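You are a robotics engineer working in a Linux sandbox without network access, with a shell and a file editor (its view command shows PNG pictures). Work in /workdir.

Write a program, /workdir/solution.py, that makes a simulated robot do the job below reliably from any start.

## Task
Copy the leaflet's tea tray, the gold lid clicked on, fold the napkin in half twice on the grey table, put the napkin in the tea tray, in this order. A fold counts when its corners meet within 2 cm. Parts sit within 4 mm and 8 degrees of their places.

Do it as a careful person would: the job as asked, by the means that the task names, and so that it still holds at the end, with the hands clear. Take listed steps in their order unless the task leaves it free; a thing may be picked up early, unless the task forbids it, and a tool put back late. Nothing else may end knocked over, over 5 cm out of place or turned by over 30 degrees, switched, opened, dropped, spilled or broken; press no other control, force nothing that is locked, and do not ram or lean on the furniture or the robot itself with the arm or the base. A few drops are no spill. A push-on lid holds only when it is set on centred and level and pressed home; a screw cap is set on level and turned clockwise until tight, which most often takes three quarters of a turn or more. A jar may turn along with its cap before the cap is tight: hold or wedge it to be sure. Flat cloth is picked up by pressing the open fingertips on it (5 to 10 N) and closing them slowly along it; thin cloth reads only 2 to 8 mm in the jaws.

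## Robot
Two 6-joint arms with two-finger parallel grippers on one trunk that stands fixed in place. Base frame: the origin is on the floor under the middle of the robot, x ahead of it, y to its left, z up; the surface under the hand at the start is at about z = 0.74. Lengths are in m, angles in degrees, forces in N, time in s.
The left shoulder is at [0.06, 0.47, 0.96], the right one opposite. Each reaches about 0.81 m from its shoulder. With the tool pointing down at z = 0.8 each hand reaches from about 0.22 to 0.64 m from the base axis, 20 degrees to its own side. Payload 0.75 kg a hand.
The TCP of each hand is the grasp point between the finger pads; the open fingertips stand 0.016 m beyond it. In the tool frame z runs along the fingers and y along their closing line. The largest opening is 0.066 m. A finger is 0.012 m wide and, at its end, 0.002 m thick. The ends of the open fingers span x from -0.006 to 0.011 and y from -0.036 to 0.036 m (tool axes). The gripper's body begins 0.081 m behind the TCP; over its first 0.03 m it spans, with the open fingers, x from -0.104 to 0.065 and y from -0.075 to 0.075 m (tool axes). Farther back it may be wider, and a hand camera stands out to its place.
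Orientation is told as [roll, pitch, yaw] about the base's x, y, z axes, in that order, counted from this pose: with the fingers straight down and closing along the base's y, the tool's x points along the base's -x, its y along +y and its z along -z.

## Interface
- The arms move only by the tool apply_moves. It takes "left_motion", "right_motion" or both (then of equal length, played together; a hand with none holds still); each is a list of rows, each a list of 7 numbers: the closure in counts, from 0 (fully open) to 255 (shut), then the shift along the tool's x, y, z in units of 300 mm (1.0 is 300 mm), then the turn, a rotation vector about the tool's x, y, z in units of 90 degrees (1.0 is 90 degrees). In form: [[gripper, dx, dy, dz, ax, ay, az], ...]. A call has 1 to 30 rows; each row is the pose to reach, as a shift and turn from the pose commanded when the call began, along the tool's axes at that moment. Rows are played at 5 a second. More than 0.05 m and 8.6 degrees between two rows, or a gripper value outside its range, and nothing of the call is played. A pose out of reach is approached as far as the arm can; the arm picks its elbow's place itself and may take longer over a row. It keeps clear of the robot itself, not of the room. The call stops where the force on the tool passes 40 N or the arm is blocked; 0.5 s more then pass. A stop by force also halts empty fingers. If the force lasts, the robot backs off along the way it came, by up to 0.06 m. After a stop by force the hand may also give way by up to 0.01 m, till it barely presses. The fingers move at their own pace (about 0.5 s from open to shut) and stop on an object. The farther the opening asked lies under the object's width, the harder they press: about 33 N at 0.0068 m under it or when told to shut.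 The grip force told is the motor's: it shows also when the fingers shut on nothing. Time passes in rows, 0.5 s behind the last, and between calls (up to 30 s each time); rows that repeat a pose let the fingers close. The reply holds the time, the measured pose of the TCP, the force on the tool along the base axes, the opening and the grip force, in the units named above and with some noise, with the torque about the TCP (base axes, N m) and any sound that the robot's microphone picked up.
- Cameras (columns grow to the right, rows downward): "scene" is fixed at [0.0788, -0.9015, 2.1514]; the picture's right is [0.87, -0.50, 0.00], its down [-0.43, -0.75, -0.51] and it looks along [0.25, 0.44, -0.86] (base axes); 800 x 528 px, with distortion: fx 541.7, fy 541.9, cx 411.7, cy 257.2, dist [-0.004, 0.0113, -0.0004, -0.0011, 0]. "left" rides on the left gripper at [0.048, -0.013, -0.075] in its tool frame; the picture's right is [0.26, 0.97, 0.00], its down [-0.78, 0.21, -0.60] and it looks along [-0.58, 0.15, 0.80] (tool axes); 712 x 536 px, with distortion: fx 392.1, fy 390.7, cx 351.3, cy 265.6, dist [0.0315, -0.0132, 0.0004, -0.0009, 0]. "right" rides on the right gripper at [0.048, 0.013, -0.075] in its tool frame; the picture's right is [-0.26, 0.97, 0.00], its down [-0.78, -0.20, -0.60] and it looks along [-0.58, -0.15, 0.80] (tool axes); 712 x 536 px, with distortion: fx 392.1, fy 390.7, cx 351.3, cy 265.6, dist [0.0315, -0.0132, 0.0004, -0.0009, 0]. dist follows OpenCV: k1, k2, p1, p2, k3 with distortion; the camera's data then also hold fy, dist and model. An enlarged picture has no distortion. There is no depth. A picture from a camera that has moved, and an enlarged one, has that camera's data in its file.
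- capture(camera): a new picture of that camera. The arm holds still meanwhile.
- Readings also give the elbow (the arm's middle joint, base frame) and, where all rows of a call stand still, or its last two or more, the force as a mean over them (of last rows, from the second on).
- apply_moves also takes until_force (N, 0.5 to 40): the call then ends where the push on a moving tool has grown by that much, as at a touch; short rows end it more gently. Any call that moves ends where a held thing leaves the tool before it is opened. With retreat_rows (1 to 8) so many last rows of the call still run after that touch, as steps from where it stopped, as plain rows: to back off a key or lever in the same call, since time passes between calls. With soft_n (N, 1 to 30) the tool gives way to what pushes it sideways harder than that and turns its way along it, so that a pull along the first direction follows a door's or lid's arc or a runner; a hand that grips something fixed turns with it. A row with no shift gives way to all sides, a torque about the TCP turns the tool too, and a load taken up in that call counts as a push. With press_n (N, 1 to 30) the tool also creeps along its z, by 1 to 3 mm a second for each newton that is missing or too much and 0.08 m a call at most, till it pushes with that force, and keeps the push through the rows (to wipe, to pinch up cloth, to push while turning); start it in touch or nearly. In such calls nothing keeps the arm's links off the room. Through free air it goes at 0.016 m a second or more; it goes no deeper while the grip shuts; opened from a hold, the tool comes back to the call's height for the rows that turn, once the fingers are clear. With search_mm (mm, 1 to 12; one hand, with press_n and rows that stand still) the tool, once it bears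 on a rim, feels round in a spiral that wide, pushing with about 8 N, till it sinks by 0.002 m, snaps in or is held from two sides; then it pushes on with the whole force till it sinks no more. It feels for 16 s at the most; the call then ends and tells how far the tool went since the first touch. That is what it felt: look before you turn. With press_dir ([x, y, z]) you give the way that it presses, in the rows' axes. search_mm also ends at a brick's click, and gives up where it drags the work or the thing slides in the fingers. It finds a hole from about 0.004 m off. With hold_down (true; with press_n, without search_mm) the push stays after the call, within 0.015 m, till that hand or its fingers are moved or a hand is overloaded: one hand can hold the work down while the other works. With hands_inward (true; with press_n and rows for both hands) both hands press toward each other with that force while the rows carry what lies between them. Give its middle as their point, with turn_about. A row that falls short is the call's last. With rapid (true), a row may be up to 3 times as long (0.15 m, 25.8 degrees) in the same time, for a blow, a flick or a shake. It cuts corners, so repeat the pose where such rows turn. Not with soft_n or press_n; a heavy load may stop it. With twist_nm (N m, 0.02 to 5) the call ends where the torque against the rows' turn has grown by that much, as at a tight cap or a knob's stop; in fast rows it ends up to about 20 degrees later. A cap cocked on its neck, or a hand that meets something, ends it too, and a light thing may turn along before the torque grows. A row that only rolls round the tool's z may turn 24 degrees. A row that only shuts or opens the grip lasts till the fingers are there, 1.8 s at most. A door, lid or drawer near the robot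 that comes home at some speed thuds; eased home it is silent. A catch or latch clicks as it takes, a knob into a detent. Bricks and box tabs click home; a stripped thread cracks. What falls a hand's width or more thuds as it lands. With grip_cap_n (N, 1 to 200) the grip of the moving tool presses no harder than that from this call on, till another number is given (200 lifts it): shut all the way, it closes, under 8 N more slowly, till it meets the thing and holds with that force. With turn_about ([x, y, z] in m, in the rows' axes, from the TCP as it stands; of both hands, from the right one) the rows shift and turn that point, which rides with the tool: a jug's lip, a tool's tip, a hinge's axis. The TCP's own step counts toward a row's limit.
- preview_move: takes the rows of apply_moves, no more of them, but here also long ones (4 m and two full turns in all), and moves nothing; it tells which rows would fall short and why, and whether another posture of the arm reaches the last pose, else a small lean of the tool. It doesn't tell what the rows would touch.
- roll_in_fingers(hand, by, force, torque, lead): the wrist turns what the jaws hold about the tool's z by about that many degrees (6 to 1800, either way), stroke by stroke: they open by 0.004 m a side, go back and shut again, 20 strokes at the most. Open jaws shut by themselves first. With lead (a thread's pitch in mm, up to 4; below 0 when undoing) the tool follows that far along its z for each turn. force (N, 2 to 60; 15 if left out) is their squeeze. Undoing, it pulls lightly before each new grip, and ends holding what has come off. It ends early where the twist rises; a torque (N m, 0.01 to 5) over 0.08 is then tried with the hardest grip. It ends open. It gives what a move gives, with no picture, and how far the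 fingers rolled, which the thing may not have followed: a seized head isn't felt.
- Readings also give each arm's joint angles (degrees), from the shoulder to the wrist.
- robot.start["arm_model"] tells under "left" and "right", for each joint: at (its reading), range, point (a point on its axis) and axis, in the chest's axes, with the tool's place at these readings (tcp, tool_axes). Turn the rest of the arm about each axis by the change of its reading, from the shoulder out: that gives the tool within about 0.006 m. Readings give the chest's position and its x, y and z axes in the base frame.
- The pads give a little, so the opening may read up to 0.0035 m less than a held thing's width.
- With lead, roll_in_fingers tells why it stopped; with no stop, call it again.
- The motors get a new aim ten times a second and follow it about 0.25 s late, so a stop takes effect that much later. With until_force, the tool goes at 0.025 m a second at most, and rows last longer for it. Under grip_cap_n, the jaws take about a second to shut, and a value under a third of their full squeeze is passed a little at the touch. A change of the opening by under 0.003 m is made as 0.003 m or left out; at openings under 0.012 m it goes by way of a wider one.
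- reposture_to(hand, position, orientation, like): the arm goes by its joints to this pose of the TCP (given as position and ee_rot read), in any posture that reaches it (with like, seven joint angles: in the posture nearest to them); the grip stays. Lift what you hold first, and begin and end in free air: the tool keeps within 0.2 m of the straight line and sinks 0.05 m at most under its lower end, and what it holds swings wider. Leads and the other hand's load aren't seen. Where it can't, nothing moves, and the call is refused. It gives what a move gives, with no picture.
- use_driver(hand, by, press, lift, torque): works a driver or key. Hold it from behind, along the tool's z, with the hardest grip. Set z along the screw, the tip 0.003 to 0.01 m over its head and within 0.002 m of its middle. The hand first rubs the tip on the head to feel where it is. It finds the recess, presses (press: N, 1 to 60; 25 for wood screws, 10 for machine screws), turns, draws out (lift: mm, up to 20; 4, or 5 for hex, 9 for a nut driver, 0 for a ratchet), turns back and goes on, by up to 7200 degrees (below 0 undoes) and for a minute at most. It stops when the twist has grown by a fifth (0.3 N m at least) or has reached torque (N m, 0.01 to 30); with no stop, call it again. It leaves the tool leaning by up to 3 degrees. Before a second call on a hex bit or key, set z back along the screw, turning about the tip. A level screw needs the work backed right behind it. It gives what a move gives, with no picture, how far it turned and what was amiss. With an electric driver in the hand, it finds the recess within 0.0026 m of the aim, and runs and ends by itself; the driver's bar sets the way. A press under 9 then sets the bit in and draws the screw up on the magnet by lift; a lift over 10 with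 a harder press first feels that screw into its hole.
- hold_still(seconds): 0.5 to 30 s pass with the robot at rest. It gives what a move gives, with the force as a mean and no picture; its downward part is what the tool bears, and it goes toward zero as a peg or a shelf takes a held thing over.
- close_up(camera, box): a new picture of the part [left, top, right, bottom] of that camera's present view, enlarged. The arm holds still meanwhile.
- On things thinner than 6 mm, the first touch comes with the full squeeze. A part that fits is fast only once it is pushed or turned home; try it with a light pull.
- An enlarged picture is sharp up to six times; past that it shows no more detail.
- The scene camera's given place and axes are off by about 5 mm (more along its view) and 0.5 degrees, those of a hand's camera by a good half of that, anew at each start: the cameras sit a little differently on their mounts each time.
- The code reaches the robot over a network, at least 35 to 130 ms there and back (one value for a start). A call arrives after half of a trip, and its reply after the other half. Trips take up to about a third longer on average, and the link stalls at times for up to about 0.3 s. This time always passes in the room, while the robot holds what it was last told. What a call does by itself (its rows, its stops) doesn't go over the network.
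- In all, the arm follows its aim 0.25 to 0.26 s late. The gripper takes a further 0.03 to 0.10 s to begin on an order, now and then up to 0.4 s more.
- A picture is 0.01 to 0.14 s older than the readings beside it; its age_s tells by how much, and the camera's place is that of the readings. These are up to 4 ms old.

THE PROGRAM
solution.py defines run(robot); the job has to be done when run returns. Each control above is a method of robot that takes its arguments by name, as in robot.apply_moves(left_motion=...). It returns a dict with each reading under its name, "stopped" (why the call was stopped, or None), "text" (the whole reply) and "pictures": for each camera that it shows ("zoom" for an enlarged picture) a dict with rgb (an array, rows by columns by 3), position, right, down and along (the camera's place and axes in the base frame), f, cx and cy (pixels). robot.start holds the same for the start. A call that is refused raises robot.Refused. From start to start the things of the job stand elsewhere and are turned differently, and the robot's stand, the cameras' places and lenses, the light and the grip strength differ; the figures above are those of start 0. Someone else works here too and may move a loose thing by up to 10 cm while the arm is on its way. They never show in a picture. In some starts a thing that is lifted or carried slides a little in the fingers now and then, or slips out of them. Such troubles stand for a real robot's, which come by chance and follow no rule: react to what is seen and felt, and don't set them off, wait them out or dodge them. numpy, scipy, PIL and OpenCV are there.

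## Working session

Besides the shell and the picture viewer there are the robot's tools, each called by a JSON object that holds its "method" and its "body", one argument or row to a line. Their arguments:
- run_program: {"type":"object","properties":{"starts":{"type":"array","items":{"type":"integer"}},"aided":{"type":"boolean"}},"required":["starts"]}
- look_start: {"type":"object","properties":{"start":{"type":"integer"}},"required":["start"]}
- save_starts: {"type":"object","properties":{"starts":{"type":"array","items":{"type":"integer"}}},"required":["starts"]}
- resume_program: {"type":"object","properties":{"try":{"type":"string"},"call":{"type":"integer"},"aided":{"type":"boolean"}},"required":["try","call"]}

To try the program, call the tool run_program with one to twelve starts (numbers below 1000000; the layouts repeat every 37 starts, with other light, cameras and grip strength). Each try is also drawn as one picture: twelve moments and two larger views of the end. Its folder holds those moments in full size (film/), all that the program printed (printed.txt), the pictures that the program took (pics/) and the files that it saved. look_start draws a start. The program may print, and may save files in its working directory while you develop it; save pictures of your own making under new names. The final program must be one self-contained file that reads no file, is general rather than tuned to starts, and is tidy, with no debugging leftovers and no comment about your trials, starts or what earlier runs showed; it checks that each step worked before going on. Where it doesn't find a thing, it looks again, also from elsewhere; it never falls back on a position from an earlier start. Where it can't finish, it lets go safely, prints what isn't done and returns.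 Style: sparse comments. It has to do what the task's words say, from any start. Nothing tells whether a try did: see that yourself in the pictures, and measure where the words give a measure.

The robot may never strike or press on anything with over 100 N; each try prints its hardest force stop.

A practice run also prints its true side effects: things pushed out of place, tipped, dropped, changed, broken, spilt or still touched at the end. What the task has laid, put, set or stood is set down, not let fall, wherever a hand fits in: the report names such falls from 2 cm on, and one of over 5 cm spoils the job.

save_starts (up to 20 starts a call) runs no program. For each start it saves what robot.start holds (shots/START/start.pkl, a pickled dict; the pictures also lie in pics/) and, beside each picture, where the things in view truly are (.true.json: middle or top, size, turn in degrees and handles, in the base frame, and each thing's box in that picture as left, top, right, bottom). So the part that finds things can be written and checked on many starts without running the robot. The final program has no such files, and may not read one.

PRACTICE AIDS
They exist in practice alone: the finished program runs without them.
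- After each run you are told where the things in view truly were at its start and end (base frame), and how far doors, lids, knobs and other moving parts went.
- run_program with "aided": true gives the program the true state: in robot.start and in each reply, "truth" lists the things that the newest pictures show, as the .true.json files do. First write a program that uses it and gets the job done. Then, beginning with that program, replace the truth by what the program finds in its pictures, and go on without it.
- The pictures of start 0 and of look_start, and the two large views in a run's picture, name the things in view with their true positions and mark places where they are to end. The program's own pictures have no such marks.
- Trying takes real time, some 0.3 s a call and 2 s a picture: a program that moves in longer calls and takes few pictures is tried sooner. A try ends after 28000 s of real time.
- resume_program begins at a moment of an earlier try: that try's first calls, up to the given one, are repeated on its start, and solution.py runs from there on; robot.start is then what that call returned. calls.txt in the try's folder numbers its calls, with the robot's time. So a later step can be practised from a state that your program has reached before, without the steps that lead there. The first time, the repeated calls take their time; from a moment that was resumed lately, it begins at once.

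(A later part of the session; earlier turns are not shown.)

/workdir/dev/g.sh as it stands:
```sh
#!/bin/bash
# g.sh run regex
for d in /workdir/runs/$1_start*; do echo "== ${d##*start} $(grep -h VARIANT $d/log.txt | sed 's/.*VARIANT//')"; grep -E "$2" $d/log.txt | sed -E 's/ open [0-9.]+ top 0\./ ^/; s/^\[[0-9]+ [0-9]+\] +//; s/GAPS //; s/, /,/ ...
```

{"method": "run_program", "body": {
  "starts": [12,49,86,123,160,197,234,271,308,345,382,419],
  "aided": true
}}

```text
start 12: the program ran to its end; ended at 235 s after 121 calls; force stops 0; side effects: none; picture: runs/047_start12/film.png
truly, at the start (base frame, m): small tea cup middle [0.302, 0.528, 0.767], turned -171.0 degrees; small tea cup middle [0.642, 0.343, 0.767], turned 64.0 degrees; honey pot middle [0.728, 0.306, 0.777], turned -121.0 degrees; honey pot lid middle [0.284, 0.393, 0.754], turned 155.0 degrees; tea caddy middle [0.428, 0.483, 0.773], turned 168.0 degrees; tea strainer middle [0.464, 0.576, 0.754], turned -94.0 degrees; caddy lid middle [0.5, 0.399, 0.748], turned -68.0 degrees; napkin middle [0.458, 0.088, 0.74], its own corners [[0.283, 0.267, 0.741], [0.283, -0.077, 0.741], [0.624, -0.084, 0.741], [0.625, 0.26, 0.741]], 100% lying open; grey table top [0.585, 0.06, 0.74], turned -90.0 degrees; tea tray top [0.396, -0.285, 0.746], turned -90.0 degrees; tea tray middle [0.44, -0.285, 0.749], turned -90.0 degrees
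truly, at the end (base frame, m): small tea cup middle [0.302, 0.528, 0.767], turned -171.0 degrees; small tea cup middle [0.642, 0.343, 0.767], turned 64.0 degrees; honey pot middle [0.728, 0.306, 0.777], turned -121.0 degrees; honey pot lid middle [0.284, 0.393, 0.754], turned 155.0 degrees; tea caddy middle [0.428, 0.483, 0.773], turned 168.0 degrees; tea strainer middle [0.464, 0.576, 0.754], turned -94.0 degrees; caddy lid middle [0.5, 0.399, 0.748], turned -68.0 degrees; napkin middle [0.372, -0.218, 0.751], its own corners [[0.287, -0.143, 0.751], [0.295, -0.147, 0.747], [0.3, -0.143, 0.747], [0.303, -0.143, 0.748]], 25% lying open; grey table top [0.585, 0.06, 0.74], turned -90.0 degrees; tea tray top [0.396, -0.285, 0.746], turned -90.0 degrees; tea tray middle [0.44, -0.285, 0.749], turned -90.0 degrees; tea tray leaflet middle [0.783, -0.22, 0.873], turned -79.0 degrees

start 49: the program ran to its end; ended at 226 s after 117 calls; force stops 0; side effects: none; picture: runs/047_start49/film.png
truly, at the start (base frame, m): small tea cup middle [0.302, 0.528, 0.767], turned -171.0 degrees; small tea cup middle [0.642, 0.343, 0.767], turned 64.0 degrees; honey pot middle [0.728, 0.306, 0.777], turned -121.0 degrees; honey pot lid middle [0.284, 0.393, 0.754], turned 155.0 degrees; tea caddy middle [0.428, 0.483, 0.773], turned 168.0 degrees; tea strainer middle [0.464, 0.576, 0.754], turned -94.0 degrees; caddy lid middle [0.5, 0.399, 0.748], turned -68.0 degrees; napkin middle [0.458, 0.088, 0.74], its own corners [[0.283, 0.267, 0.741], [0.283, -0.077, 0.741], [0.624, -0.084, 0.741], [0.625, 0.26, 0.741]], 100% lying open; grey table top [0.585, 0.06, 0.74], turned -90.0 degrees; tea tray top [0.396, -0.285, 0.746], turned -90.0 degrees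; tea tray middle [0.44, -0.285, 0.749], turned -90.0 degrees
truly, at the end (base frame, m): small tea cup middle [0.302, 0.528, 0.767], turned -171.0 degrees; small tea cup middle [0.642, 0.343, 0.767], turned 64.0 degrees; honey pot middle [0.728, 0.306, 0.777], turned -121.0 degrees; honey pot lid middle [0.284, 0.393, 0.754], turned 155.0 degrees; tea caddy middle [0.428, 0.483, 0.773], turned 168.0 degrees; tea strainer middle [0.464, 0.576, 0.754], turned -94.0 degrees; caddy lid middle [0.5, 0.399, 0.748], turned -68.0 degrees; napkin middle [0.382, -0.215, 0.751], its own corners [[0.284, -0.154, 0.766], [0.323, -0.144, 0.747], [0.327, -0.143, 0.747], [0.319, -0.143, 0.746]], 26% lying open; grey table top [0.585, 0.06, 0.74], turned -90.0 degrees; tea tray top [0.396, -0.285, 0.746], turned -90.0 degrees; tea tray middle [0.44, -0.285, 0.749], turned -90.0 degrees; tea tray leaflet middle [0.783, -0.22, 0.873], turned -79.0 degrees

start 86: the program ran to its end; ended at 234 s after 122 calls; force stops 0; side effects: none; picture: runs/047_start86/film.png
truly, at the start (base frame, m): small tea cup middle [0.302, 0.528, 0.767], turned -171.0 degrees; small tea cup middle [0.642, 0.343, 0.767], turned 64.0 degrees; honey pot middle [0.728, 0.306, 0.777], turned -121.0 degrees; honey pot lid middle [0.284, 0.393, 0.754], turned 155.0 degrees; tea caddy middle [0.428, 0.484, 0.773], turned 168.0 degrees; tea strainer middle [0.464, 0.576, 0.754], turned -94.0 degrees; caddy lid middle [0.5, 0.4, 0.748], turned -68.0 degrees; napkin middle [0.458, 0.088, 0.74], its own corners [[0.283, 0.267, 0.741], [0.283, -0.076, 0.741], [0.624, -0.083, 0.741], [0.624, 0.26, 0.741]], 100% lying open; grey table top [0.585, 0.06, 0.74], turned -90.0 degrees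; tea tray top [0.397, -0.285, 0.746], turned -90.0 degrees; tea tray middle [0.44, -0.285, 0.749], turned -90.0 degrees
truly, at the end (base frame, m): small tea cup middle [0.302, 0.528, 0.767], turned -171.0 degrees; small tea cup middle [0.642, 0.343, 0.767], turned 64.0 degrees; honey pot middle [0.728, 0.306, 0.777], turned -121.0 degrees; honey pot lid middle [0.284, 0.393, 0.754], turned 155.0 degrees; tea caddy middle [0.428, 0.484, 0.773], turned 168.0 degrees; tea strainer middle [0.464, 0.576, 0.754], turned -94.0 degrees; caddy lid middle [0.5, 0.4, 0.748], turned -68.0 degrees; napkin middle [0.411, -0.27, 0.756], its own corners [[0.283, -0.228, 0.762], [0.299, -0.225, 0.747], [0.441, -0.142, 0.76], [0.415, -0.146, 0.748]], 34% lying open; grey table top [0.585, 0.06, 0.74], turned -90.0 degrees; tea tray top [0.396, -0.285, 0.746], turned -90.0 degrees; tea tray middle [0.44, -0.285, 0.749], turned -90.0 degrees; tea tray leaflet middle [0.783, -0.22, 0.873], turned -79.0 degrees

start 123: the program ran to its end; ended at 239 s after 126 calls; force stops 0; side effects: none; picture: runs/047_start123/film.png
truly, at the start (base frame, m): small tea cup middle [0.302, 0.528, 0.767], turned -171.0 degrees; small tea cup middle [0.642, 0.343, 0.767], turned 64.0 degrees; honey pot middle [0.728, 0.306, 0.777], turned -121.0 degrees; honey pot lid middle [0.284, 0.393, 0.754], turned 155.0 degrees; tea caddy middle [0.428, 0.483, 0.773], turned 168.0 degrees; tea strainer middle [0.464, 0.576, 0.754], turned -94.0 degrees; caddy lid middle [0.5, 0.399, 0.748], turned -68.0 degrees; napkin middle [0.458, 0.088, 0.74], its own corners [[0.283, 0.267, 0.741], [0.283, -0.077, 0.741], [0.624, -0.084, 0.741], [0.625, 0.26, 0.741]], 100% lying open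; grey table top [0.585, 0.06, 0.74], turned -90.0 degrees; tea tray top [0.396, -0.285, 0.746], turned -90.0 degrees; tea tray middle [0.44, -0.285, 0.749], turned -90.0 degrees
truly, at the end (base frame, m): small tea cup middle [0.302, 0.528, 0.767], turned -171.0 degrees; small tea cup middle [0.642, 0.343, 0.767], turned 64.0 degrees; honey pot middle [0.728, 0.306, 0.777], turned -121.0 degrees; honey pot lid middle [0.284, 0.393, 0.754], turned 155.0 degrees; tea caddy middle [0.428, 0.483, 0.773], turned 168.0 degrees; tea strainer middle [0.464, 0.576, 0.754], turned -94.0 degrees; caddy lid middle [0.5, 0.399, 0.748], turned -68.0 degrees; napkin middle [0.425, -0.276, 0.752], its own corners [[0.282, -0.253, 0.764], [0.298, -0.25, 0.747], [0.493, -0.142, 0.758], [0.462, -0.142, 0.757]], 36% lying open; grey table top [0.585, 0.06, 0.74], turned -90.0 degrees; tea tray top [0.396, -0.285, 0.746], turned -90.0 degrees; tea tray middle [0.44, -0.285, 0.749], turned -90.0 degrees; tea tray leaflet middle [0.783, -0.22, 0.873], turned -79.0 degrees

start 160: the program ran to its end; ended at 244 s after 124 calls; force stops 0; side effects: none; picture: runs/047_start160/film.png
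truly, at the start (base frame, m): small tea cup middle [0.302, 0.528, 0.767], turned -171.0 degrees; small tea cup middle [0.642, 0.343, 0.767], turned 64.0 degrees; honey pot middle [0.728, 0.306, 0.777], turned -121.0 degrees; honey pot lid middle [0.284, 0.393, 0.754], turned 155.0 degrees; tea caddy middle [0.428, 0.484, 0.773], turned 168.0 degrees; tea strainer middle [0.464, 0.576, 0.754], turned -94.0 degrees; caddy lid middle [0.5, 0.4, 0.748], turned -68.0 degrees; napkin middle [0.458, 0.088, 0.74], its own corners [[0.283, 0.267, 0.741], [0.283, -0.076, 0.741], [0.624, -0.083, 0.741], [0.624, 0.26, 0.741]], 100% lying open; grey table top [0.585, 0.06, 0.74], turned -90.0 degrees; tea tray top [0.397, -0.285, 0.746], turned -90.0 degrees; tea tray middle [0.44, -0.285, 0.749], turned -90.0 degrees
truly, at the end (base frame, m): small tea cup middle [0.302, 0.528, 0.767], turned -171.0 degrees; small tea cup middle [0.642, 0.343, 0.767], turned 64.0 degrees; honey pot middle [0.728, 0.306, 0.777], turned -121.0 degrees; honey pot lid middle [0.284, 0.393, 0.754], turned 155.0 degrees; tea caddy middle [0.428, 0.484, 0.773], turned 168.0 degrees; tea strainer middle [0.464, 0.576, 0.754], turned -94.0 degrees; caddy lid middle [0.5, 0.4, 0.748], turned -68.0 degrees; napkin middle [0.369, -0.219, 0.753], its own corners [[0.288, -0.145, 0.75], [0.295, -0.161, 0.747], [0.315, -0.142, 0.746], [0.298, -0.142, 0.747]], 25% lying open; grey table top [0.585, 0.06, 0.74], turned -90.0 degrees; tea tray top [0.396, -0.285, 0.746], turned -90.0 degrees; tea tray middle [0.44, -0.285, 0.749], turned -90.0 degrees; tea tray leaflet middle [0.783, -0.22, 0.873], turned -79.0 degrees

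start 197: the program ran to its end; ended at 228 s after 121 calls; force stops 0; side effects: none; picture: runs/047_start197/film.png
truly, at the start (base frame, m): small tea cup middle [0.302, 0.528, 0.767], turned -171.0 degrees; small tea cup middle [0.642, 0.343, 0.767], turned 64.0 degrees; honey pot middle [0.728, 0.306, 0.777], turned -121.0 degrees; honey pot lid middle [0.284, 0.393, 0.754], turned 155.0 degrees; tea caddy middle [0.428, 0.484, 0.773], turned 168.0 degrees; tea strainer middle [0.464, 0.576, 0.754], turned -94.0 degrees; caddy lid middle [0.5, 0.4, 0.748], turned -68.0 degrees; napkin middle [0.458, 0.088, 0.74], its own corners [[0.283, 0.267, 0.741], [0.283, -0.076, 0.741], [0.624, -0.083, 0.741], [0.624, 0.26, 0.741]], 100% lying open; grey table top [0.585, 0.06, 0.74], turned -90.0 degrees; tea tray top [0.397, -0.285, 0.746], turned -90.0 degrees; tea tray middle [0.44, -0.285, 0.749], turned -90.0 degrees
truly, at the end (base frame, m): small tea cup middle [0.302, 0.528, 0.767], turned -171.0 degrees; small tea cup middle [0.642, 0.343, 0.767], turned 64.0 degrees; honey pot middle [0.728, 0.306, 0.777], turned -121.0 degrees; honey pot lid middle [0.284, 0.393, 0.754], turned 155.0 degrees; tea caddy middle [0.428, 0.484, 0.773], turned 168.0 degrees; tea strainer middle [0.464, 0.576, 0.754], turned -94.0 degrees; caddy lid middle [0.5, 0.4, 0.748], turned -68.0 degrees; napkin middle [0.392, -0.291, 0.749], its own corners [[0.291, -0.237, 0.753], [0.315, -0.22, 0.747], [0.321, -0.217, 0.747], [0.306, -0.218, 0.747]], 28% lying open; grey table top [0.585, 0.06, 0.74], turned -90.0 degrees; tea tray top [0.4, -0.285, 0.746], turned -90.0 degrees; tea tray middle [0.443, -0.285, 0.749], turned -90.0 degrees; tea tray leaflet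 middle [0.783, -0.22, 0.873], turned -79.0 degrees

start 234: the program ran to its end; ended at 223 s after 123 calls; force stops 0; side effects: none; picture: runs/047_start234/film.png
truly, at the start (base frame, m): small tea cup middle [0.302, 0.528, 0.767], turned -171.0 degrees; small tea cup middle [0.642, 0.343, 0.767], turned 64.0 degrees; honey pot middle [0.728, 0.306, 0.777], turned -121.0 degrees; honey pot lid middle [0.284, 0.393, 0.754], turned 155.0 degrees; tea caddy middle [0.428, 0.483, 0.773], turned 168.0 degrees; tea strainer middle [0.464, 0.576, 0.754], turned -94.0 degrees; caddy lid middle [0.5, 0.399, 0.748], turned -68.0 degrees; napkin middle [0.458, 0.088, 0.74], its own corners [[0.283, 0.267, 0.741], [0.283, -0.077, 0.741], [0.624, -0.084, 0.741], [0.625, 0.26, 0.741]], 100% lying open; grey table top [0.585, 0.06, 0.74], turned -90.0 degrees; tea tray top [0.396, -0.285, 0.746], turned -90.0 degrees; tea tray middle [0.44, -0.285, 0.749], turned -90.0 degrees
truly, at the end (base frame, m): small tea cup middle [0.302, 0.528, 0.767], turned -171.0 degrees; small tea cup middle [0.642, 0.343, 0.767], turned 64.0 degrees; honey pot middle [0.728, 0.306, 0.777], turned -121.0 degrees; honey pot lid middle [0.284, 0.393, 0.754], turned 155.0 degrees; tea caddy middle [0.428, 0.483, 0.773], turned 168.0 degrees; caddy lid middle [0.5, 0.399, 0.748], turned -68.0 degrees; napkin middle [0.363, -0.223, 0.752], its own corners [[0.283, -0.144, 0.772], [0.29, -0.148, 0.747], [0.297, -0.143, 0.747], [0.29, -0.143, 0.746]], 24% lying open; grey table top [0.585, 0.06, 0.74], turned -90.0 degrees; tea tray top [0.396, -0.285, 0.746], turned -90.0 degrees; tea tray middle [0.44, -0.285, 0.749], turned -90.0 degrees; tea tray leaflet middle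 [0.783, -0.22, 0.873], turned -79.0 degrees

start 271: the program ran to its end; ended at 239 s after 127 calls; force stops 0; side effects: none; picture: runs/047_start271/film.png
truly, at the start (base frame, m): small tea cup middle [0.302, 0.528, 0.767], turned -171.0 degrees; small tea cup middle [0.642, 0.343, 0.767], turned 64.0 degrees; honey pot middle [0.728, 0.306, 0.777], turned -121.0 degrees; honey pot lid middle [0.284, 0.393, 0.754], turned 155.0 degrees; tea caddy middle [0.428, 0.483, 0.773], turned 168.0 degrees; tea strainer middle [0.464, 0.576, 0.754], turned -94.0 degrees; caddy lid middle [0.5, 0.399, 0.748], turned -68.0 degrees; napkin middle [0.458, 0.088, 0.74], its own corners [[0.283, 0.267, 0.741], [0.283, -0.077, 0.741], [0.624, -0.084, 0.741], [0.625, 0.26, 0.741]], 100% lying open; grey table top [0.585, 0.06, 0.74], turned -90.0 degrees; tea tray top [0.396, -0.285, 0.746], turned -90.0 degrees; tea tray middle [0.44, -0.285, 0.749], turned -90.0 degrees
truly, at the end (base frame, m): small tea cup middle [0.302, 0.528, 0.767], turned -171.0 degrees; small tea cup middle [0.642, 0.343, 0.767], turned 64.0 degrees; honey pot middle [0.728, 0.306, 0.777], turned -121.0 degrees; honey pot lid middle [0.284, 0.393, 0.754], turned 155.0 degrees; tea caddy middle [0.428, 0.483, 0.773], turned 168.0 degrees; tea strainer middle [0.464, 0.576, 0.754], turned -94.0 degrees; caddy lid middle [0.5, 0.399, 0.748], turned -68.0 degrees; napkin middle [0.36, -0.22, 0.751], its own corners [[0.287, -0.143, 0.755], [0.287, -0.149, 0.747], [0.293, -0.143, 0.747], [0.292, -0.143, 0.748]], 24% lying open; grey table top [0.585, 0.06, 0.74], turned -90.0 degrees; tea tray top [0.396, -0.285, 0.746], turned -90.0 degrees; tea tray middle [0.44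, -0.285, 0.749], turned -90.0 degrees; tea tray leaflet middle [0.783, -0.22, 0.873], turned -79.0 degrees

start 308: the program ran to its end; ended at 229 s after 118 calls; force stops 0; side effects: none; picture: runs/047_start308/film.png
truly, at the start (base frame, m): small tea cup middle [0.302, 0.528, 0.767], turned -171.0 degrees; small tea cup middle [0.642, 0.343, 0.767], turned 64.0 degrees; honey pot middle [0.728, 0.306, 0.777], turned -121.0 degrees; tea caddy middle [0.428, 0.483, 0.773], turned 168.0 degrees; tea strainer middle [0.464, 0.576, 0.754], turned -94.0 degrees; caddy lid middle [0.5, 0.399, 0.748], turned -68.0 degrees; napkin middle [0.458, 0.088, 0.74], its own corners [[0.283, 0.267, 0.741], [0.283, -0.077, 0.741], [0.624, -0.084, 0.741], [0.625, 0.26, 0.741]], 100% lying open; grey table top [0.585, 0.06, 0.74], turned -90.0 degrees; tea tray top [0.396, -0.285, 0.746], turned -90.0 degrees
truly, at the end (base frame, m): small tea cup middle [0.302, 0.528, 0.767], turned -171.0 degrees; small tea cup middle [0.642, 0.343, 0.767], turned 64.0 degrees; honey pot middle [0.728, 0.306, 0.777], turned -121.0 degrees; honey pot lid middle [0.284, 0.393, 0.754], turned 155.0 degrees; tea caddy middle [0.428, 0.483, 0.773], turned 168.0 degrees; tea strainer middle [0.464, 0.576, 0.754], turned -94.0 degrees; caddy lid middle [0.5, 0.399, 0.748], turned -68.0 degrees; napkin middle [0.392, -0.301, 0.75], its own corners [[0.283, -0.265, 0.763], [0.315, -0.235, 0.747], [0.318, -0.227, 0.747], [0.307, -0.231, 0.747]], 28% lying open; grey table top [0.585, 0.06, 0.74], turned -90.0 degrees; tea tray top [0.398, -0.286, 0.746], turned -90.0 degrees; tea tray middle [0.441, -0.286, 0.749], turned -90.0 degrees; tea tray leaflet middle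 [0.783, -0.22, 0.873], turned -79.0 degrees

start 345: the program ran to its end; ended at 247 s after 122 calls; force stops 0; side effects: none; picture: runs/047_start345/film.png
truly, at the start (base frame, m): small tea cup middle [0.302, 0.528, 0.767], turned -171.0 degrees; small tea cup middle [0.642, 0.343, 0.767], turned 64.0 degrees; honey pot middle [0.728, 0.306, 0.777], turned -121.0 degrees; honey pot lid middle [0.284, 0.393, 0.754], turned 155.0 degrees; tea caddy middle [0.428, 0.483, 0.773], turned 168.0 degrees; tea strainer middle [0.464, 0.576, 0.754], turned -94.0 degrees; caddy lid middle [0.5, 0.399, 0.748], turned -68.0 degrees; napkin middle [0.458, 0.088, 0.74], its own corners [[0.283, 0.267, 0.741], [0.283, -0.077, 0.741], [0.624, -0.084, 0.741], [0.625, 0.26, 0.741]], 100% lying open; grey table top [0.585, 0.06, 0.74], turned -90.0 degrees; tea tray top [0.396, -0.285, 0.746], turned -90.0 degrees
truly, at the end (base frame, m): small tea cup middle [0.302, 0.528, 0.767], turned -171.0 degrees; small tea cup middle [0.642, 0.343, 0.767], turned 64.0 degrees; honey pot middle [0.728, 0.306, 0.777], turned -121.0 degrees; honey pot lid middle [0.284, 0.393, 0.754], turned 155.0 degrees; tea caddy middle [0.428, 0.483, 0.773], turned 168.0 degrees; tea strainer middle [0.464, 0.576, 0.754], turned -94.0 degrees; caddy lid middle [0.5, 0.399, 0.748], turned -68.0 degrees; napkin middle [0.372, -0.221, 0.753], its own corners [[0.288, -0.143, 0.749], [0.291, -0.157, 0.747], [0.319, -0.144, 0.747], [0.31, -0.143, 0.747]], 24% lying open; tea tray top [0.396, -0.285, 0.746], turned -90.0 degrees; tea tray middle [0.44, -0.285, 0.749], turned -90.0 degrees; tea tray leaflet middle [0.783, -0.22, 0.873], turned -79.0 degrees

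start 382: the program ran to its end; ended at 226 s after 116 calls; force stops 0; side effects: none; picture: runs/047_start382/film.png
truly, at the start (base frame, m): small tea cup middle [0.302, 0.528, 0.767], turned -171.0 degrees; small tea cup middle [0.642, 0.343, 0.767], turned 64.0 degrees; honey pot middle [0.728, 0.306, 0.777], turned -121.0 degrees; honey pot lid middle [0.284, 0.393, 0.754], turned 155.0 degrees; tea caddy middle [0.428, 0.483, 0.773], turned 168.0 degrees; tea strainer middle [0.464, 0.576, 0.754], turned -94.0 degrees; caddy lid middle [0.5, 0.399, 0.748], turned -68.0 degrees; napkin middle [0.458, 0.088, 0.74], its own corners [[0.283, 0.267, 0.741], [0.283, -0.077, 0.741], [0.624, -0.084, 0.741], [0.625, 0.26, 0.741]], 100% lying open; grey table top [0.585, 0.06, 0.74], turned -90.0 degrees; tea tray top [0.396, -0.285, 0.746], turned -90.0 degrees; tea tray middle [0.44, -0.285, 0.749], turned -90.0 degrees
truly, at the end (base frame, m): small tea cup middle [0.302, 0.528, 0.767], turned -171.0 degrees; small tea cup middle [0.642, 0.343, 0.767], turned 64.0 degrees; honey pot middle [0.728, 0.306, 0.777], turned -121.0 degrees; honey pot lid middle [0.284, 0.393, 0.754], turned 155.0 degrees; tea caddy middle [0.428, 0.483, 0.773], turned 168.0 degrees; tea strainer middle [0.464, 0.576, 0.754], turned -94.0 degrees; caddy lid middle [0.5, 0.399, 0.748], turned -68.0 degrees; napkin middle [0.366, -0.223, 0.751], its own corners [[0.289, -0.157, 0.752], [0.287, -0.158, 0.747], [0.299, -0.143, 0.747], [0.287, -0.168, 0.748]], 25% lying open; grey table top [0.585, 0.06, 0.74], turned -90.0 degrees; tea tray top [0.396, -0.285, 0.746], turned -90.0 degrees; tea tray middle [0.44, -0.285, 0.749], turned -90.0 degrees; tea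 tray leaflet middle [0.783, -0.22, 0.873], turned -79.0 degrees

start 419: the program ran to its end; ended at 241 s after 129 calls; force stops 0; side effects: none; picture: runs/047_start419/film.png
truly, at the start (base frame, m): small tea cup middle [0.302, 0.528, 0.767], turned -171.0 degrees; small tea cup middle [0.642, 0.343, 0.767], turned 64.0 degrees; honey pot middle [0.728, 0.306, 0.777], turned -121.0 degrees; honey pot lid middle [0.284, 0.393, 0.754], turned 155.0 degrees; tea caddy middle [0.428, 0.483, 0.773], turned 168.0 degrees; tea strainer middle [0.464, 0.576, 0.754], turned -94.0 degrees; caddy lid middle [0.5, 0.399, 0.748], turned -68.0 degrees; napkin middle [0.458, 0.088, 0.74], its own corners [[0.283, 0.267, 0.741], [0.283, -0.077, 0.741], [0.624, -0.084, 0.741], [0.625, 0.26, 0.741]], 100% lying open; grey table top [0.585, 0.06, 0.74], turned -90.0 degrees; tea tray top [0.396, -0.285, 0.746], turned -90.0 degrees; tea tray middle [0.44, -0.285, 0.749], turned -90.0 degrees
truly, at the end (base frame, m): small tea cup middle [0.302, 0.528, 0.767], turned -171.0 degrees; small tea cup middle [0.642, 0.343, 0.767], turned 64.0 degrees; honey pot middle [0.728, 0.306, 0.777], turned -121.0 degrees; honey pot lid middle [0.284, 0.393, 0.754], turned 155.0 degrees; tea caddy middle [0.428, 0.483, 0.773], turned 168.0 degrees; tea strainer middle [0.464, 0.576, 0.754], turned -94.0 degrees; caddy lid middle [0.5, 0.399, 0.748], turned -68.0 degrees; napkin middle [0.387, -0.317, 0.75], its own corners [[0.274, -0.262, 0.77], [0.308, -0.262, 0.747], [0.311, -0.264, 0.748], [0.298, -0.247, 0.746]], 28% lying open; tea tray top [0.407, -0.285, 0.746], turned -90.0 degrees; tea tray middle [0.45, -0.285, 0.749], turned -90.0 degrees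; tea tray leaflet middle [0.783, -0.22, 0.873], turned -79.0 degrees
```

```bash
cd /workdir; dev/g.sh 047 "FOLD 1|2 hang|FOLD 2|NUDGE|spread|IN TRAY|WALL|Error|Trouble" 100 | sed -z 's/\nspread/ =>/g'
```

```text
== 12  ('d', 16, 18, 'w', 12)
FOLD 1 [[6,-7,0],[6,-1,0],[-6,-342,0],[-6,-336,0]] ^755
2 hang0 [[15,-7,-7],[6,8,-13],[8,-50,7],[-1,-35,1]] ^95
FOLD 2 [[18,2,0],[-8,60,0],[26,-60,0],[0,-2,0]] ^774 => 65
NUDGE d 16 [[15,8,1],[-9,61,0],[24,-56,0],[0,-3,-1]] ^773 => 64
IN TRAY [[17,11,1],[2,19,0],[12,-8,0],[-3,0,-1]] ^78 => 20
WALL 12 [[16,0,-3],[5,4,0],[8,-4,-4],[-3,0,-1]] ^775 => 16
== 123  ('xy', 16, 22, 'w', 12)
FOLD 1 [[13,-1,0],[8,2,-2],[3,-339,2],[-2,-336,0]] ^757
2 hang0 [[144,38,-35],[136,-41,-33],[15,-34,-2],[7,-113,0]] ^942
FOLD 2 [[203,48,7],[180,-29,0],[20,-4,0],[-3,-81,-7]] ^788 => 208
NUDGE x 16 [[203,48,7],[180,-29,0],[20,-4,0],[-3,-81,-7]] ^788 => 208
NUDGE y 16 [[203,46,7],[180,-30,0],[20,-5,0],[-3,-81,-7]] ^788 => 208
IN TRAY [[180,111,-7],[195,108,11],[16,3,-17],[31,0,1]] ^78 => 238
WALL 12 [[180,111,-7],[195,108,11],[16,3,-17],[31,0,1]] ^78 => 238
== 160  ('d', 24, 22, 'w', 20)
FOLD 1 [[9,-2,0],[3,2,-1],[0,-337,1],[-6,-333,0]] ^756
2 hang0 [[11,-2,-6],[11,19,-10],[8,-42,4],[8,-21,0]] ^948
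FOLD 2 [[16,4,0],[16,39,0],[11,-39,0],[11,-4,0]] ^774 => 43
NUDGE d 24 [[8,11,0],[17,38,0],[2,-30,0],[11,-3,0]] ^774 => 41
IN TRAY [[13,26,-5],[9,38,0],[15,-12,-6],[11,0,-1]] ^782 => 39
WALL 20 [[10,3,-3],[20,19,-1],[7,-16,-3],[17,0,-1]] ^778 => 27
== 197  ('D', 24, 18, 'yx', 20)
FOLD 1 [[3,-6,0],[5,0,-1],[-6,-341,1],[-4,-335,0]] ^754
2 hang0 [[12,-4,1],[6,1,-2],[21,-22,-2],[15,-17,-5]] ^946
FOLD 2 [[14,-2,0],[7,5,0],[24,-10,0],[17,-3,0]] ^764 => 31
NUDGE D 24 [[10,-1,0],[6,7,0],[22,-7,0],[18,1,0]] ^762 => 28
IN TRAY [[14,21,0],[6,5,0],[24,18,0],[16,2,0]] ^767 => 37
NUDGE y 20 [[16,20,-15],[6,2,0],[26,20,-15],[16,2,0]] ^767 => 41
NUDGE x 20 [[15,19,-6],[6,3,0],[24,17,-6],[15,1,0]] ^767 => 36
== 234  ('yx', 22, 22, 'w', 12)
FOLD 1 [[15,2,0],[1,2,-1],[8,-341,1],[-6,-341,0]] ^757
2 hang0 [[6,-8,-3],[3,3,1],[4,-23,-4],[1,-12,0]] ^947
FOLD 2 [[9,1,0],[4,8,0],[13,-11,0],[8,-4,0]] ^77 => 17
NUDGE y 22 [[6,4,-3],[4,7,0],[10,-6,-3],[8,-3,0]] ^771 => 14
NUDGE x 22 [[3,5,-7],[4,7,0],[7,-5,-7],[8,-3,0]] ^772 => 13
IN TRAY [[10,2,-7],[6,8,0],[10,-10,-8],[6,-4,-1]] ^778 => 18
WALL 12 [[7,1,-26],[7,5,0],[7,-4,-25],[7,0,1]] ^775 => 28
== 271  ('xy', 22, 18, 'w', 20)
FOLD 1 [[1,-8,-1],[4,-6,-1],[-8,-342,0],[-5,-340,0]] ^755
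2 hang0 [[9,-1,-7],[1,0,-5],[13,-34,-1],[5,-33,1]] ^947
FOLD 2 [[13,4,-1],[4,11,0],[16,-12,-1],[7,-5,0]] ^766 => 20
NUDGE x 22 [[8,6,-4],[2,11,0],[12,-10,-5],[6,-5,-1]] ^762 => 16
NUDGE y 22 [[7,5,-9],[2,11,0],[11,-9,-10],[6,-3,-1]] ^761 => 17
IN TRAY [[9,6,0],[6,10,0],[4,-2,-1],[1,2,-1]] ^776 => 12
WALL 20 [[5,0,-7],[6,6,0],[0,-6,-8],[1,0,-1]] ^775 => 10
== 308  ('D', 20, 26, 'd', 22)
FOLD 1 [[8,-5,0],[3,-4,0],[-3,-342,0],[-8,-341,0]] ^755
2 hang0 [[16,-1,-4],[5,3,-3],[20,-10,-1],[9,-6,0]] ^946
FOLD 2 [[21,4,0],[8,9,0],[26,-11,0],[13,-6,0]] ^77 => 34
NUDGE D 20 [[16,4,0],[3,11,0],[25,-9,0],[12,-2,0]] ^77 => 28
IN TRAY [[24,34,-16],[2,8,0],[32,30,-16],[10,4,0]] ^778 => 53
NUDGE d 22 [[24,34,-16],[3,8,0],[32,30,-16],[11,4,0]] ^777 => 54
== 345  ('y', 20, 26, 'w', 16)
FOLD 1 [[11,-3,0],[6,1,-1],[5,-341,1],[0,-337,0]] ^757
2 hang0 [[23,-9,4],[17,17,-15],[15,-34,8],[9,-8,-11]] ^949
FOLD 2 [[26,-3,0],[26,41,0],[12,-52,0],[12,-8,0]] ^779 => 53
NUDGE y 20 [[22,2,-9],[26,41,0],[7,-47,-9],[11,-8,0]] ^778 => 51
IN TRAY [[23,4,0],[24,24,0],[12,-30,0],[13,-10,0]] ^784 => 36
WALL 16 [[22,0,-2],[28,13,0],[3,-14,-2],[9,-1,0]] ^783 => 31
== 382  ('x', 20, 18, 'w', 16)
FOLD 1 [[6,-6,0],[5,0,-1],[0,-342,1],[-1,-336,0]] ^756
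2 hang0 [[0,-27,16],[3,1,-14],[5,-38,8],[8,-10,-22]] ^95
FOLD 2 [[1,-17,0],[6,40,0],[7,-35,0],[12,22,0]] ^767 => 40
NUDGE x 20 [[-2,-15,-2],[11,36,0],[1,-31,-2],[14,20,0]] ^767 => 37
IN TRAY [[2,-3,-1],[7,32,0],[4,-2,-2],[9,33,-1]] ^772 => 34
WALL 16 [[-2,-11,-4],[12,15,0],[-2,-1,-5],[12,25,-1]] ^777 => 27
== 419  ('D', 30, 22, 'xy', 20)
FOLD 1 [[19,3,0],[4,2,0],[9,-334,0],[-6,-335,0]] ^757
2 hang0 [[18,-1,-4],[4,7,2],[29,-34,-4],[15,-26,2]] ^947
FOLD 2 [[19,2,0],[0,3,1],[38,-27,-1],[19,-26,0]] ^775 => 46
NUDGE D 30 [[12,4,0],[2,1,1],[31,-20,-1],[21,-23,0]] ^775 => 38
IN TRAY [[12,17,-16],[4,-1,1],[34,2,-17],[26,-16,0]] ^781 => 41
NUDGE x 20 [[25,17,-21],[3,-1,1],[34,2,-20],[12,-16,2]] ^77 => 41
NUDGE y 20 [[24,15,-24],[3,-2,1],[34,0,-23],[13,-17,2]] ^771 => 43
== 49  ('D', 16, 22, 'w', 20)
FOLD 1 [[12,-3,0],[3,0,0],[-4,-344,0],[-13,-341,0]] ^756
2 hang0 [[12,-2,-5],[1,0,-6],[15,-32,0],[4,-30,-1]] ^945
FOLD 2 [[14,3,-1],[7,20,0],[11,-22,-1],[4,-5,0]] ^772 => 25
NUDGE D 16 [[14,1,0],[8,18,0],[15,-23,0],[9,-6,0]] ^771 => 27
IN TRAY [[19,46,-18],[2,14,0],[28,32,-18],[11,0,0]] ^771 => 57
WALL 20 [[35,11,-20],[4,1,0],[39,10,-19],[8,0,1]] ^768 => 48
== 86  ('yx', 16, 18, 'D', 22)
FOLD 1 [[17,1,0],[5,2,-1],[5,-342,1],[-7,-341,0]] ^757
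2 hang0 [[165,86,-29],[87,-33,-29],[14,0,0],[-64,-119,0]] ^946
FOLD 2 [[206,49,9],[115,-16,0],[23,-1,0],[-68,-66,-9]] ^792 => 211
NUDGE y 16 [[205,45,9],[114,-19,0],[23,-2,0],[-68,-66,-9]] ^792 => 210
NUDGE x 16 [[205,45,9],[114,-19,0],[23,-2,0],[-68,-66,-9]] ^792 => 210
IN TRAY [[132,82,-14],[142,83,13],[16,4,-15],[26,5,12]] ^795 => 180
NUDGE D 22 [[132,82,-14],[142,83,13],[16,3,-15],[26,4,12]] ^795 => 179
```

```bash
cd /workdir; dev/g.sh 047 "FOLD 2|  closed|NUDGE|3 pinched|PINCH 3|pushed|short" 130 | grep -v "inch closed"| head -120
```

```text
== 12  ('d', 16, 18, 'w', 12)
FOLD 2 [[18,2,0],[-8,60,0],[26,-60,0],[0,-2,0]] ^774
closed [[13,12,1],[-9,61,1],[21,-52,-1],[-1,-3,-1]] ^773
NUDGE d 16 [[15,8,1],[-9,61,0],[24,-56,0],[0,-3,-1]] ^773
PINCH 3 0.0026 inner moved [ 5.8 -1.8]
3 pinched [[15,6,1],[-12,62,0],[27,-58,0],[0,-2,-1]] ^777
pushed [[19,11,1],[3,20,0],[13,-8,0],[-3,1,-1]] ^778
short [-1.  6.] corners [[2,-14],[15,-22],[18,-2],[21,-3]]
pushed [[16,0,-3],[5,4,-1],[8,-4,-4],[-3,0,-2]] ^776
short [-1. -1.] corners [[-1,-1],[7,-5],[12,-1],[15,-1]]
== 123  ('xy', 16, 22, 'w', 12)
FOLD 2 [[203,48,7],[180,-29,0],[20,-4,0],[-3,-81,-7]] ^788
closed [[203,48,7],[180,-29,0],[20,-4,0],[-3,-81,-7]] ^788
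NUDGE x 16 [[203,48,7],[180,-29,0],[20,-4,0],[-3,-81,-7]] ^788
closed [[202,46,7],[179,-30,1],[20,-5,-1],[-3,-81,-7]] ^788
NUDGE y 16 [[203,46,7],[180,-30,0],[20,-5,0],[-3,-81,-7]] ^788
PINCH 3 0.0021 inner moved [ 6.2 -1.3]
3 pinched [[213,60,6],[187,-19,0],[22,-2,-1],[-4,-81,-7]] ^788
pushed [[180,111,-7],[195,107,11],[16,3,-17],[31,-1,1]] ^78
short [ 7. -3.] corners [[-8,-102],[8,-99],[203,8],[172,9]]
pushed [[180,111,-7],[195,107,11],[16,3,-17],[31,-1,1]] ^78
short [-5.  7.] corners [[-8,-102],[8,-99],[203,8],[172,9]]
== 160  ('d', 24, 22, 'w', 20)
FOLD 2 [[16,4,0],[16,39,0],[11,-39,0],[11,-4,0]] ^774
closed [[2,17,1],[17,38,0],[-5,-22,-1],[10,-1,-2]] ^774
NUDGE d 24 [[8,11,0],[17,38,0],[2,-30,0],[11,-3,0]] ^774
PINCH 3 0.0072 inner moved [4.3 1.4]
3 pinched [[9,10,0],[14,44,0],[6,-36,0],[11,-2,0]] ^778
pushed [[16,27,1],[11,37,1],[15,-12,-1],[10,-2,-1]] ^779
short [0. 4.] corners [[1,-28],[16,-40],[27,-3],[17,-1]]
pushed [[11,4,-1],[20,21,0],[7,-17,-1],[16,0,0]] ^778
short [-2.  1.] corners [[-1,-4],[6,-21],[26,0],[10,0]]
== 197  ('D', 24, 18, 'yx', 20)
FOLD 2 [[14,-2,0],[7,5,0],[24,-10,0],[17,-3,0]] ^764
closed [[7,7,-1],[5,6,1],[19,6,-2],[17,5,0]] ^763
NUDGE D 24 [[10,-1,0],[6,7,0],[22,-7,0],[18,1,0]] ^762
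PINCH 3 0.0034 inner moved [ 7.9 -0.5]
3 pinched [[13,9,0],[7,8,0],[25,2,0],[19,1,0]] ^767
closed [[10,6,-16],[5,-4,1],[20,18,-16],[15,8,1]] ^767
NUDGE y 20 [[16,20,-15],[6,2,0],[26,20,-15],[16,2,0]] ^767
closed [[15,20,-5],[6,3,0],[24,18,-5],[15,1,0]] ^767
NUDGE x 20 [[15,19,-6],[6,3,0],[24,17,-6],[15,1,0]] ^767
== 234  ('yx', 22, 22, 'w', 12)
FOLD 2 [[9,1,0],[4,8,0],[13,-11,0],[8,-4,0]] ^77
closed [[3,15,-7],[3,6,1],[7,4,-9],[7,-5,-1]] ^77
NUDGE y 22 [[6,4,-3],[4,7,0],[10,-6,-3],[8,-3,0]] ^771
closed [[-7,5,-1],[3,6,1],[-3,-6,-2],[7,-5,0]] ^771
NUDGE x 22 [[3,5,-7],[4,7,0],[7,-5,-7],[8,-3,0]] ^772
PINCH 3 0.0065 inner moved [3.9 1.2]
3 pinched [[6,6,-5],[4,8,0],[10,-5,-6],[8,-3,-1]] ^769
pushed [[9,4,-13],[7,9,1],[9,-9,-15],[7,-4,-1]] ^776
short [-1.  5.] corners [[3,-7],[12,-16],[19,-7],[12,-3]]
pushed [[6,2,-29],[8,4,1],[6,-2,-30],[8,0,0]] ^776
short [-2. -0.] corners [[-3,-2],[3,-4],[11,0],[3,0]]
== 271  ('xy', 22, 18, 'w', 20)
FOLD 2 [[13,4,-1],[4,11,0],[16,-12,-1],[7,-5,0]] ^766
closed [[-2,4,-2],[2,11,1],[1,-12,-4],[5,-5,-1]] ^762
NUDGE x 22 [[8,6,-4],[2,11,0],[12,-10,-5],[6,-5,-1]] ^762
closed [[4,13,-6],[1,6,1],[9,2,-8],[6,-5,-1]] ^761
NUDGE y 22 [[7,5,-9],[2,11,0],[11,-9,-10],[6,-3,-1]] ^761
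PINCH 3 0.0025 inner moved [3.8 0.5]
3 pinched [[10,8,0],[3,12,0],[12,-8,0],[5,-4,0]] ^78
pushed [[10,6,-2],[5,10,0],[4,-2,-3],[-1,2,-1]] ^775
short [-1.  6.] corners [[2,-10],[6,-12],[11,-2],[12,-4]]
pushed [[5,0,-9],[6,5,0],[0,-5,-10],[1,0,-1]] ^775
short [-1. -0.] corners [[-0,1],[-0,-4],[6,1],[5,1]]
== 308  ('D', 20, 26, 'd', 22)
FOLD 2 [[21,4,0],[8,9,0],[26,-11,0],[13,-6,0]] ^77
closed [[16,8,-1],[2,10,1],[23,-2,-1],[9,0,1]] ^77
NUDGE D 20 [[16,4,0],[3,11,0],[25,-9,0],[12,-2,0]] ^77
PINCH 3 0.0076 inner moved [5.  2.7]
3 pinched [[18,2,0],[3,10,0],[26,-9,0],[11,-1,0]] ^781
closed [[24,34,-16],[3,7,0],[32,31,-16],[11,4,0]] ^777
NUDGE d 22 [[24,34,-16],[3,8,0],[32,30,-16],[11,4,0]] ^777
== 345  ('y', 20, 26, 'w', 16)
FOLD 2 [[26,-3,0],[26,41,0],[12,-52,0],[12,-8,0]] ^779
closed [[23,15,-8],[25,39,1],[11,-30,-9],[13,-6,0]] ^778
NUDGE y 20 [[22,2,-9],[26,41,0],[7,-47,-9],[11,-8,0]] ^778
PINCH 3 0.0081 inner moved [5.3 1. ]
3 pinched [[22,2,-9],[25,47,0],[9,-54,-9],[12,-9,0]] ^785
pushed [[25,5,0],[26,24,0],[12,-30,0],[13,-11,0]] ^782
short [-1.  7.] corners [[2,-8],[14,-38],[40,-14],[27,-3]]
pushed [[23,0,-4],[30,13,-1],[3,-14,-3],[10,-1,0]] ^782
short [-1. -1.] corners [[-2,-1],[1,-15],[31,-2],[21,-1]]
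== 382  ('x', 20, 18, 'w', 16)
FOLD 2 [[1,-17,0],[6,40,0],[7,-35,0],[12,22,0]] ^767
closed [[-14,-14,0],[18,36,-1],[-14,-31,0],[18,19,-1]] ^767
NUDGE x 20 [[-2,-15,-2],[11,36,0],[1,-31,-2],[14,20,0]] ^767
PINCH 3 0.0084 inner moved [5.3 2. ]
3 pinched [[-1,-15,0],[7,35,0],[3,-29,0],[11,21,0]] ^781
pushed [[3,-2,-2],[9,31,0],[5,-2,-4],[11,31,-2]] ^772
short [-2.  4.] corners [[2,-31],[7,-33],[16,-2],[5,-33]]
pushed [[-1,-9,0],[13,16,-1],[-1,0,-1],[13,25,-2]] ^777
short [-2.  1.] corners [[0,-17],[-1,-17],[12,-1],[-1,-26]]
== 419  ('D', 30, 22, 'xy', 20)
FOLD 2 [[19,2,0],[0,3,1],[38,-27,-1],[19,-26,0]] ^775
closed [[4,18,-10],[2,2,1],[23,-3,-11],[21,-19,0]] ^775
NUDGE D 30 [[12,4,0],[2,1,1],[31,-20,-1],[21,-23,0]] ^775
PINCH 3 0.0024 inner moved [ 7.2 -2.8]
3 pinched [[16,12,0],[2,2,1],[37,-10,-1],[23,-20,0]] ^78
closed [[8,13,-33],[3,-1,1],[19,-2,-33],[14,-16,1]] ^779
NUDGE x 20 [[25,17,-21],[3,-1,1],[34,2,-20],[12,-16,2]] ^77
closed [[20,22,-21],[3,-1,1],[30,7,-21],[13,-16,1]] ^774
NUDGE y 20 [[24,15,-24],[3,-2,1],[34,0,-23],[13,-17,2]] ^771
== 49  ('D', 16, 22, 'w', 20)
FOLD 2 [[14,3,-1],[7,20,0],[11,-22,-1],[4,-5,0]] ^772
closed [[13,3,-2],[9,17,0],[13,-19,-2],[9,-5,0]] ^771
NUDGE D 16 [[14,1,0],[8,18,0],[15,-23,0],[9,-6,0]] ^771
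PINCH 3 0.0062 inner moved [4.4 0.8]
3 pinched [[16,9,0],[5,19,0],[22,-14,0],[11,-4,0]] ^771
pushed [[31,38,-14],[5,12,0],[35,23,-15],[9,-3,-1]] ^768
short [3. 5.] corners [[3,-39],[38,-16],[43,-4],[34,-1]]
pushed [[29,16,-23],[4,1,1],[34,14,-23],[9,-1,1]] ^769
short [-1.  1.] corners [[3,-16],[37,-2],[41,-1],[32,0]]
== 86  ('yx', 16, 18, 'D', 22)
FOLD 2 [[206,49,9],[115,-16,0],[23,-1,0],[-68,-66,-9]] ^792
closed [[205,46,9],[114,-19,1],[23,-1,-1],[-68,-66,-9]] ^792
NUDGE y 16 [[205,45,9],[114,-19,0],[23,-2,0],[-68,-66,-9]] ^792
closed [[205,45,9],[114,-19,0],[23,-2,0],[-68,-66,-9]] ^792
NUDGE x 16 [[205,45,9],[114,-19,0],[23,-2,0],[-68,-66,-9]] ^792
```

```bash
cd /workdir; cat dev/pt.py | head -30; python dev/pt.py dev/n095.jpg 4 480 - 047 12,49,160,197,234,271,308,345,382,419 "FOLD 2" 1 l
```

```text
import sys,pickle,re,subprocess
# pt.py out cols width crop RUN starts "from-tag" count [cams]: the pictures from the log line with that tag on
out,cols,w,crop,run,starts,tag,count=sys.argv[1:9]; cams=sys.argv[9] if len(sys.argv)>9 else 'lrz'; spec=[]
for s in starts.split(','):
    n=[int(l[1:].split()[0]) for l in open(f'/workdir/runs/{run}_start{s}/log.txt') if re.search(tag,l)]
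    if not n: continue
    L=pickle.load(open(f'/workdir/runs/{run}_start{s}/log.pkl','rb'))
    ns=[d['n'] for name,kw,d,l in L if name in('capture','close_up') and d.get('n',0)>=n[0] and any(c[0] in cams for c in d['pictures'])][:int(count)]
    spec.append(f'{run}_{s}:'+','.join(map(str,ns)))
subprocess.run(['python','/workdir/dev/pk.py',out,cols,w,crop]+spec)
12
```

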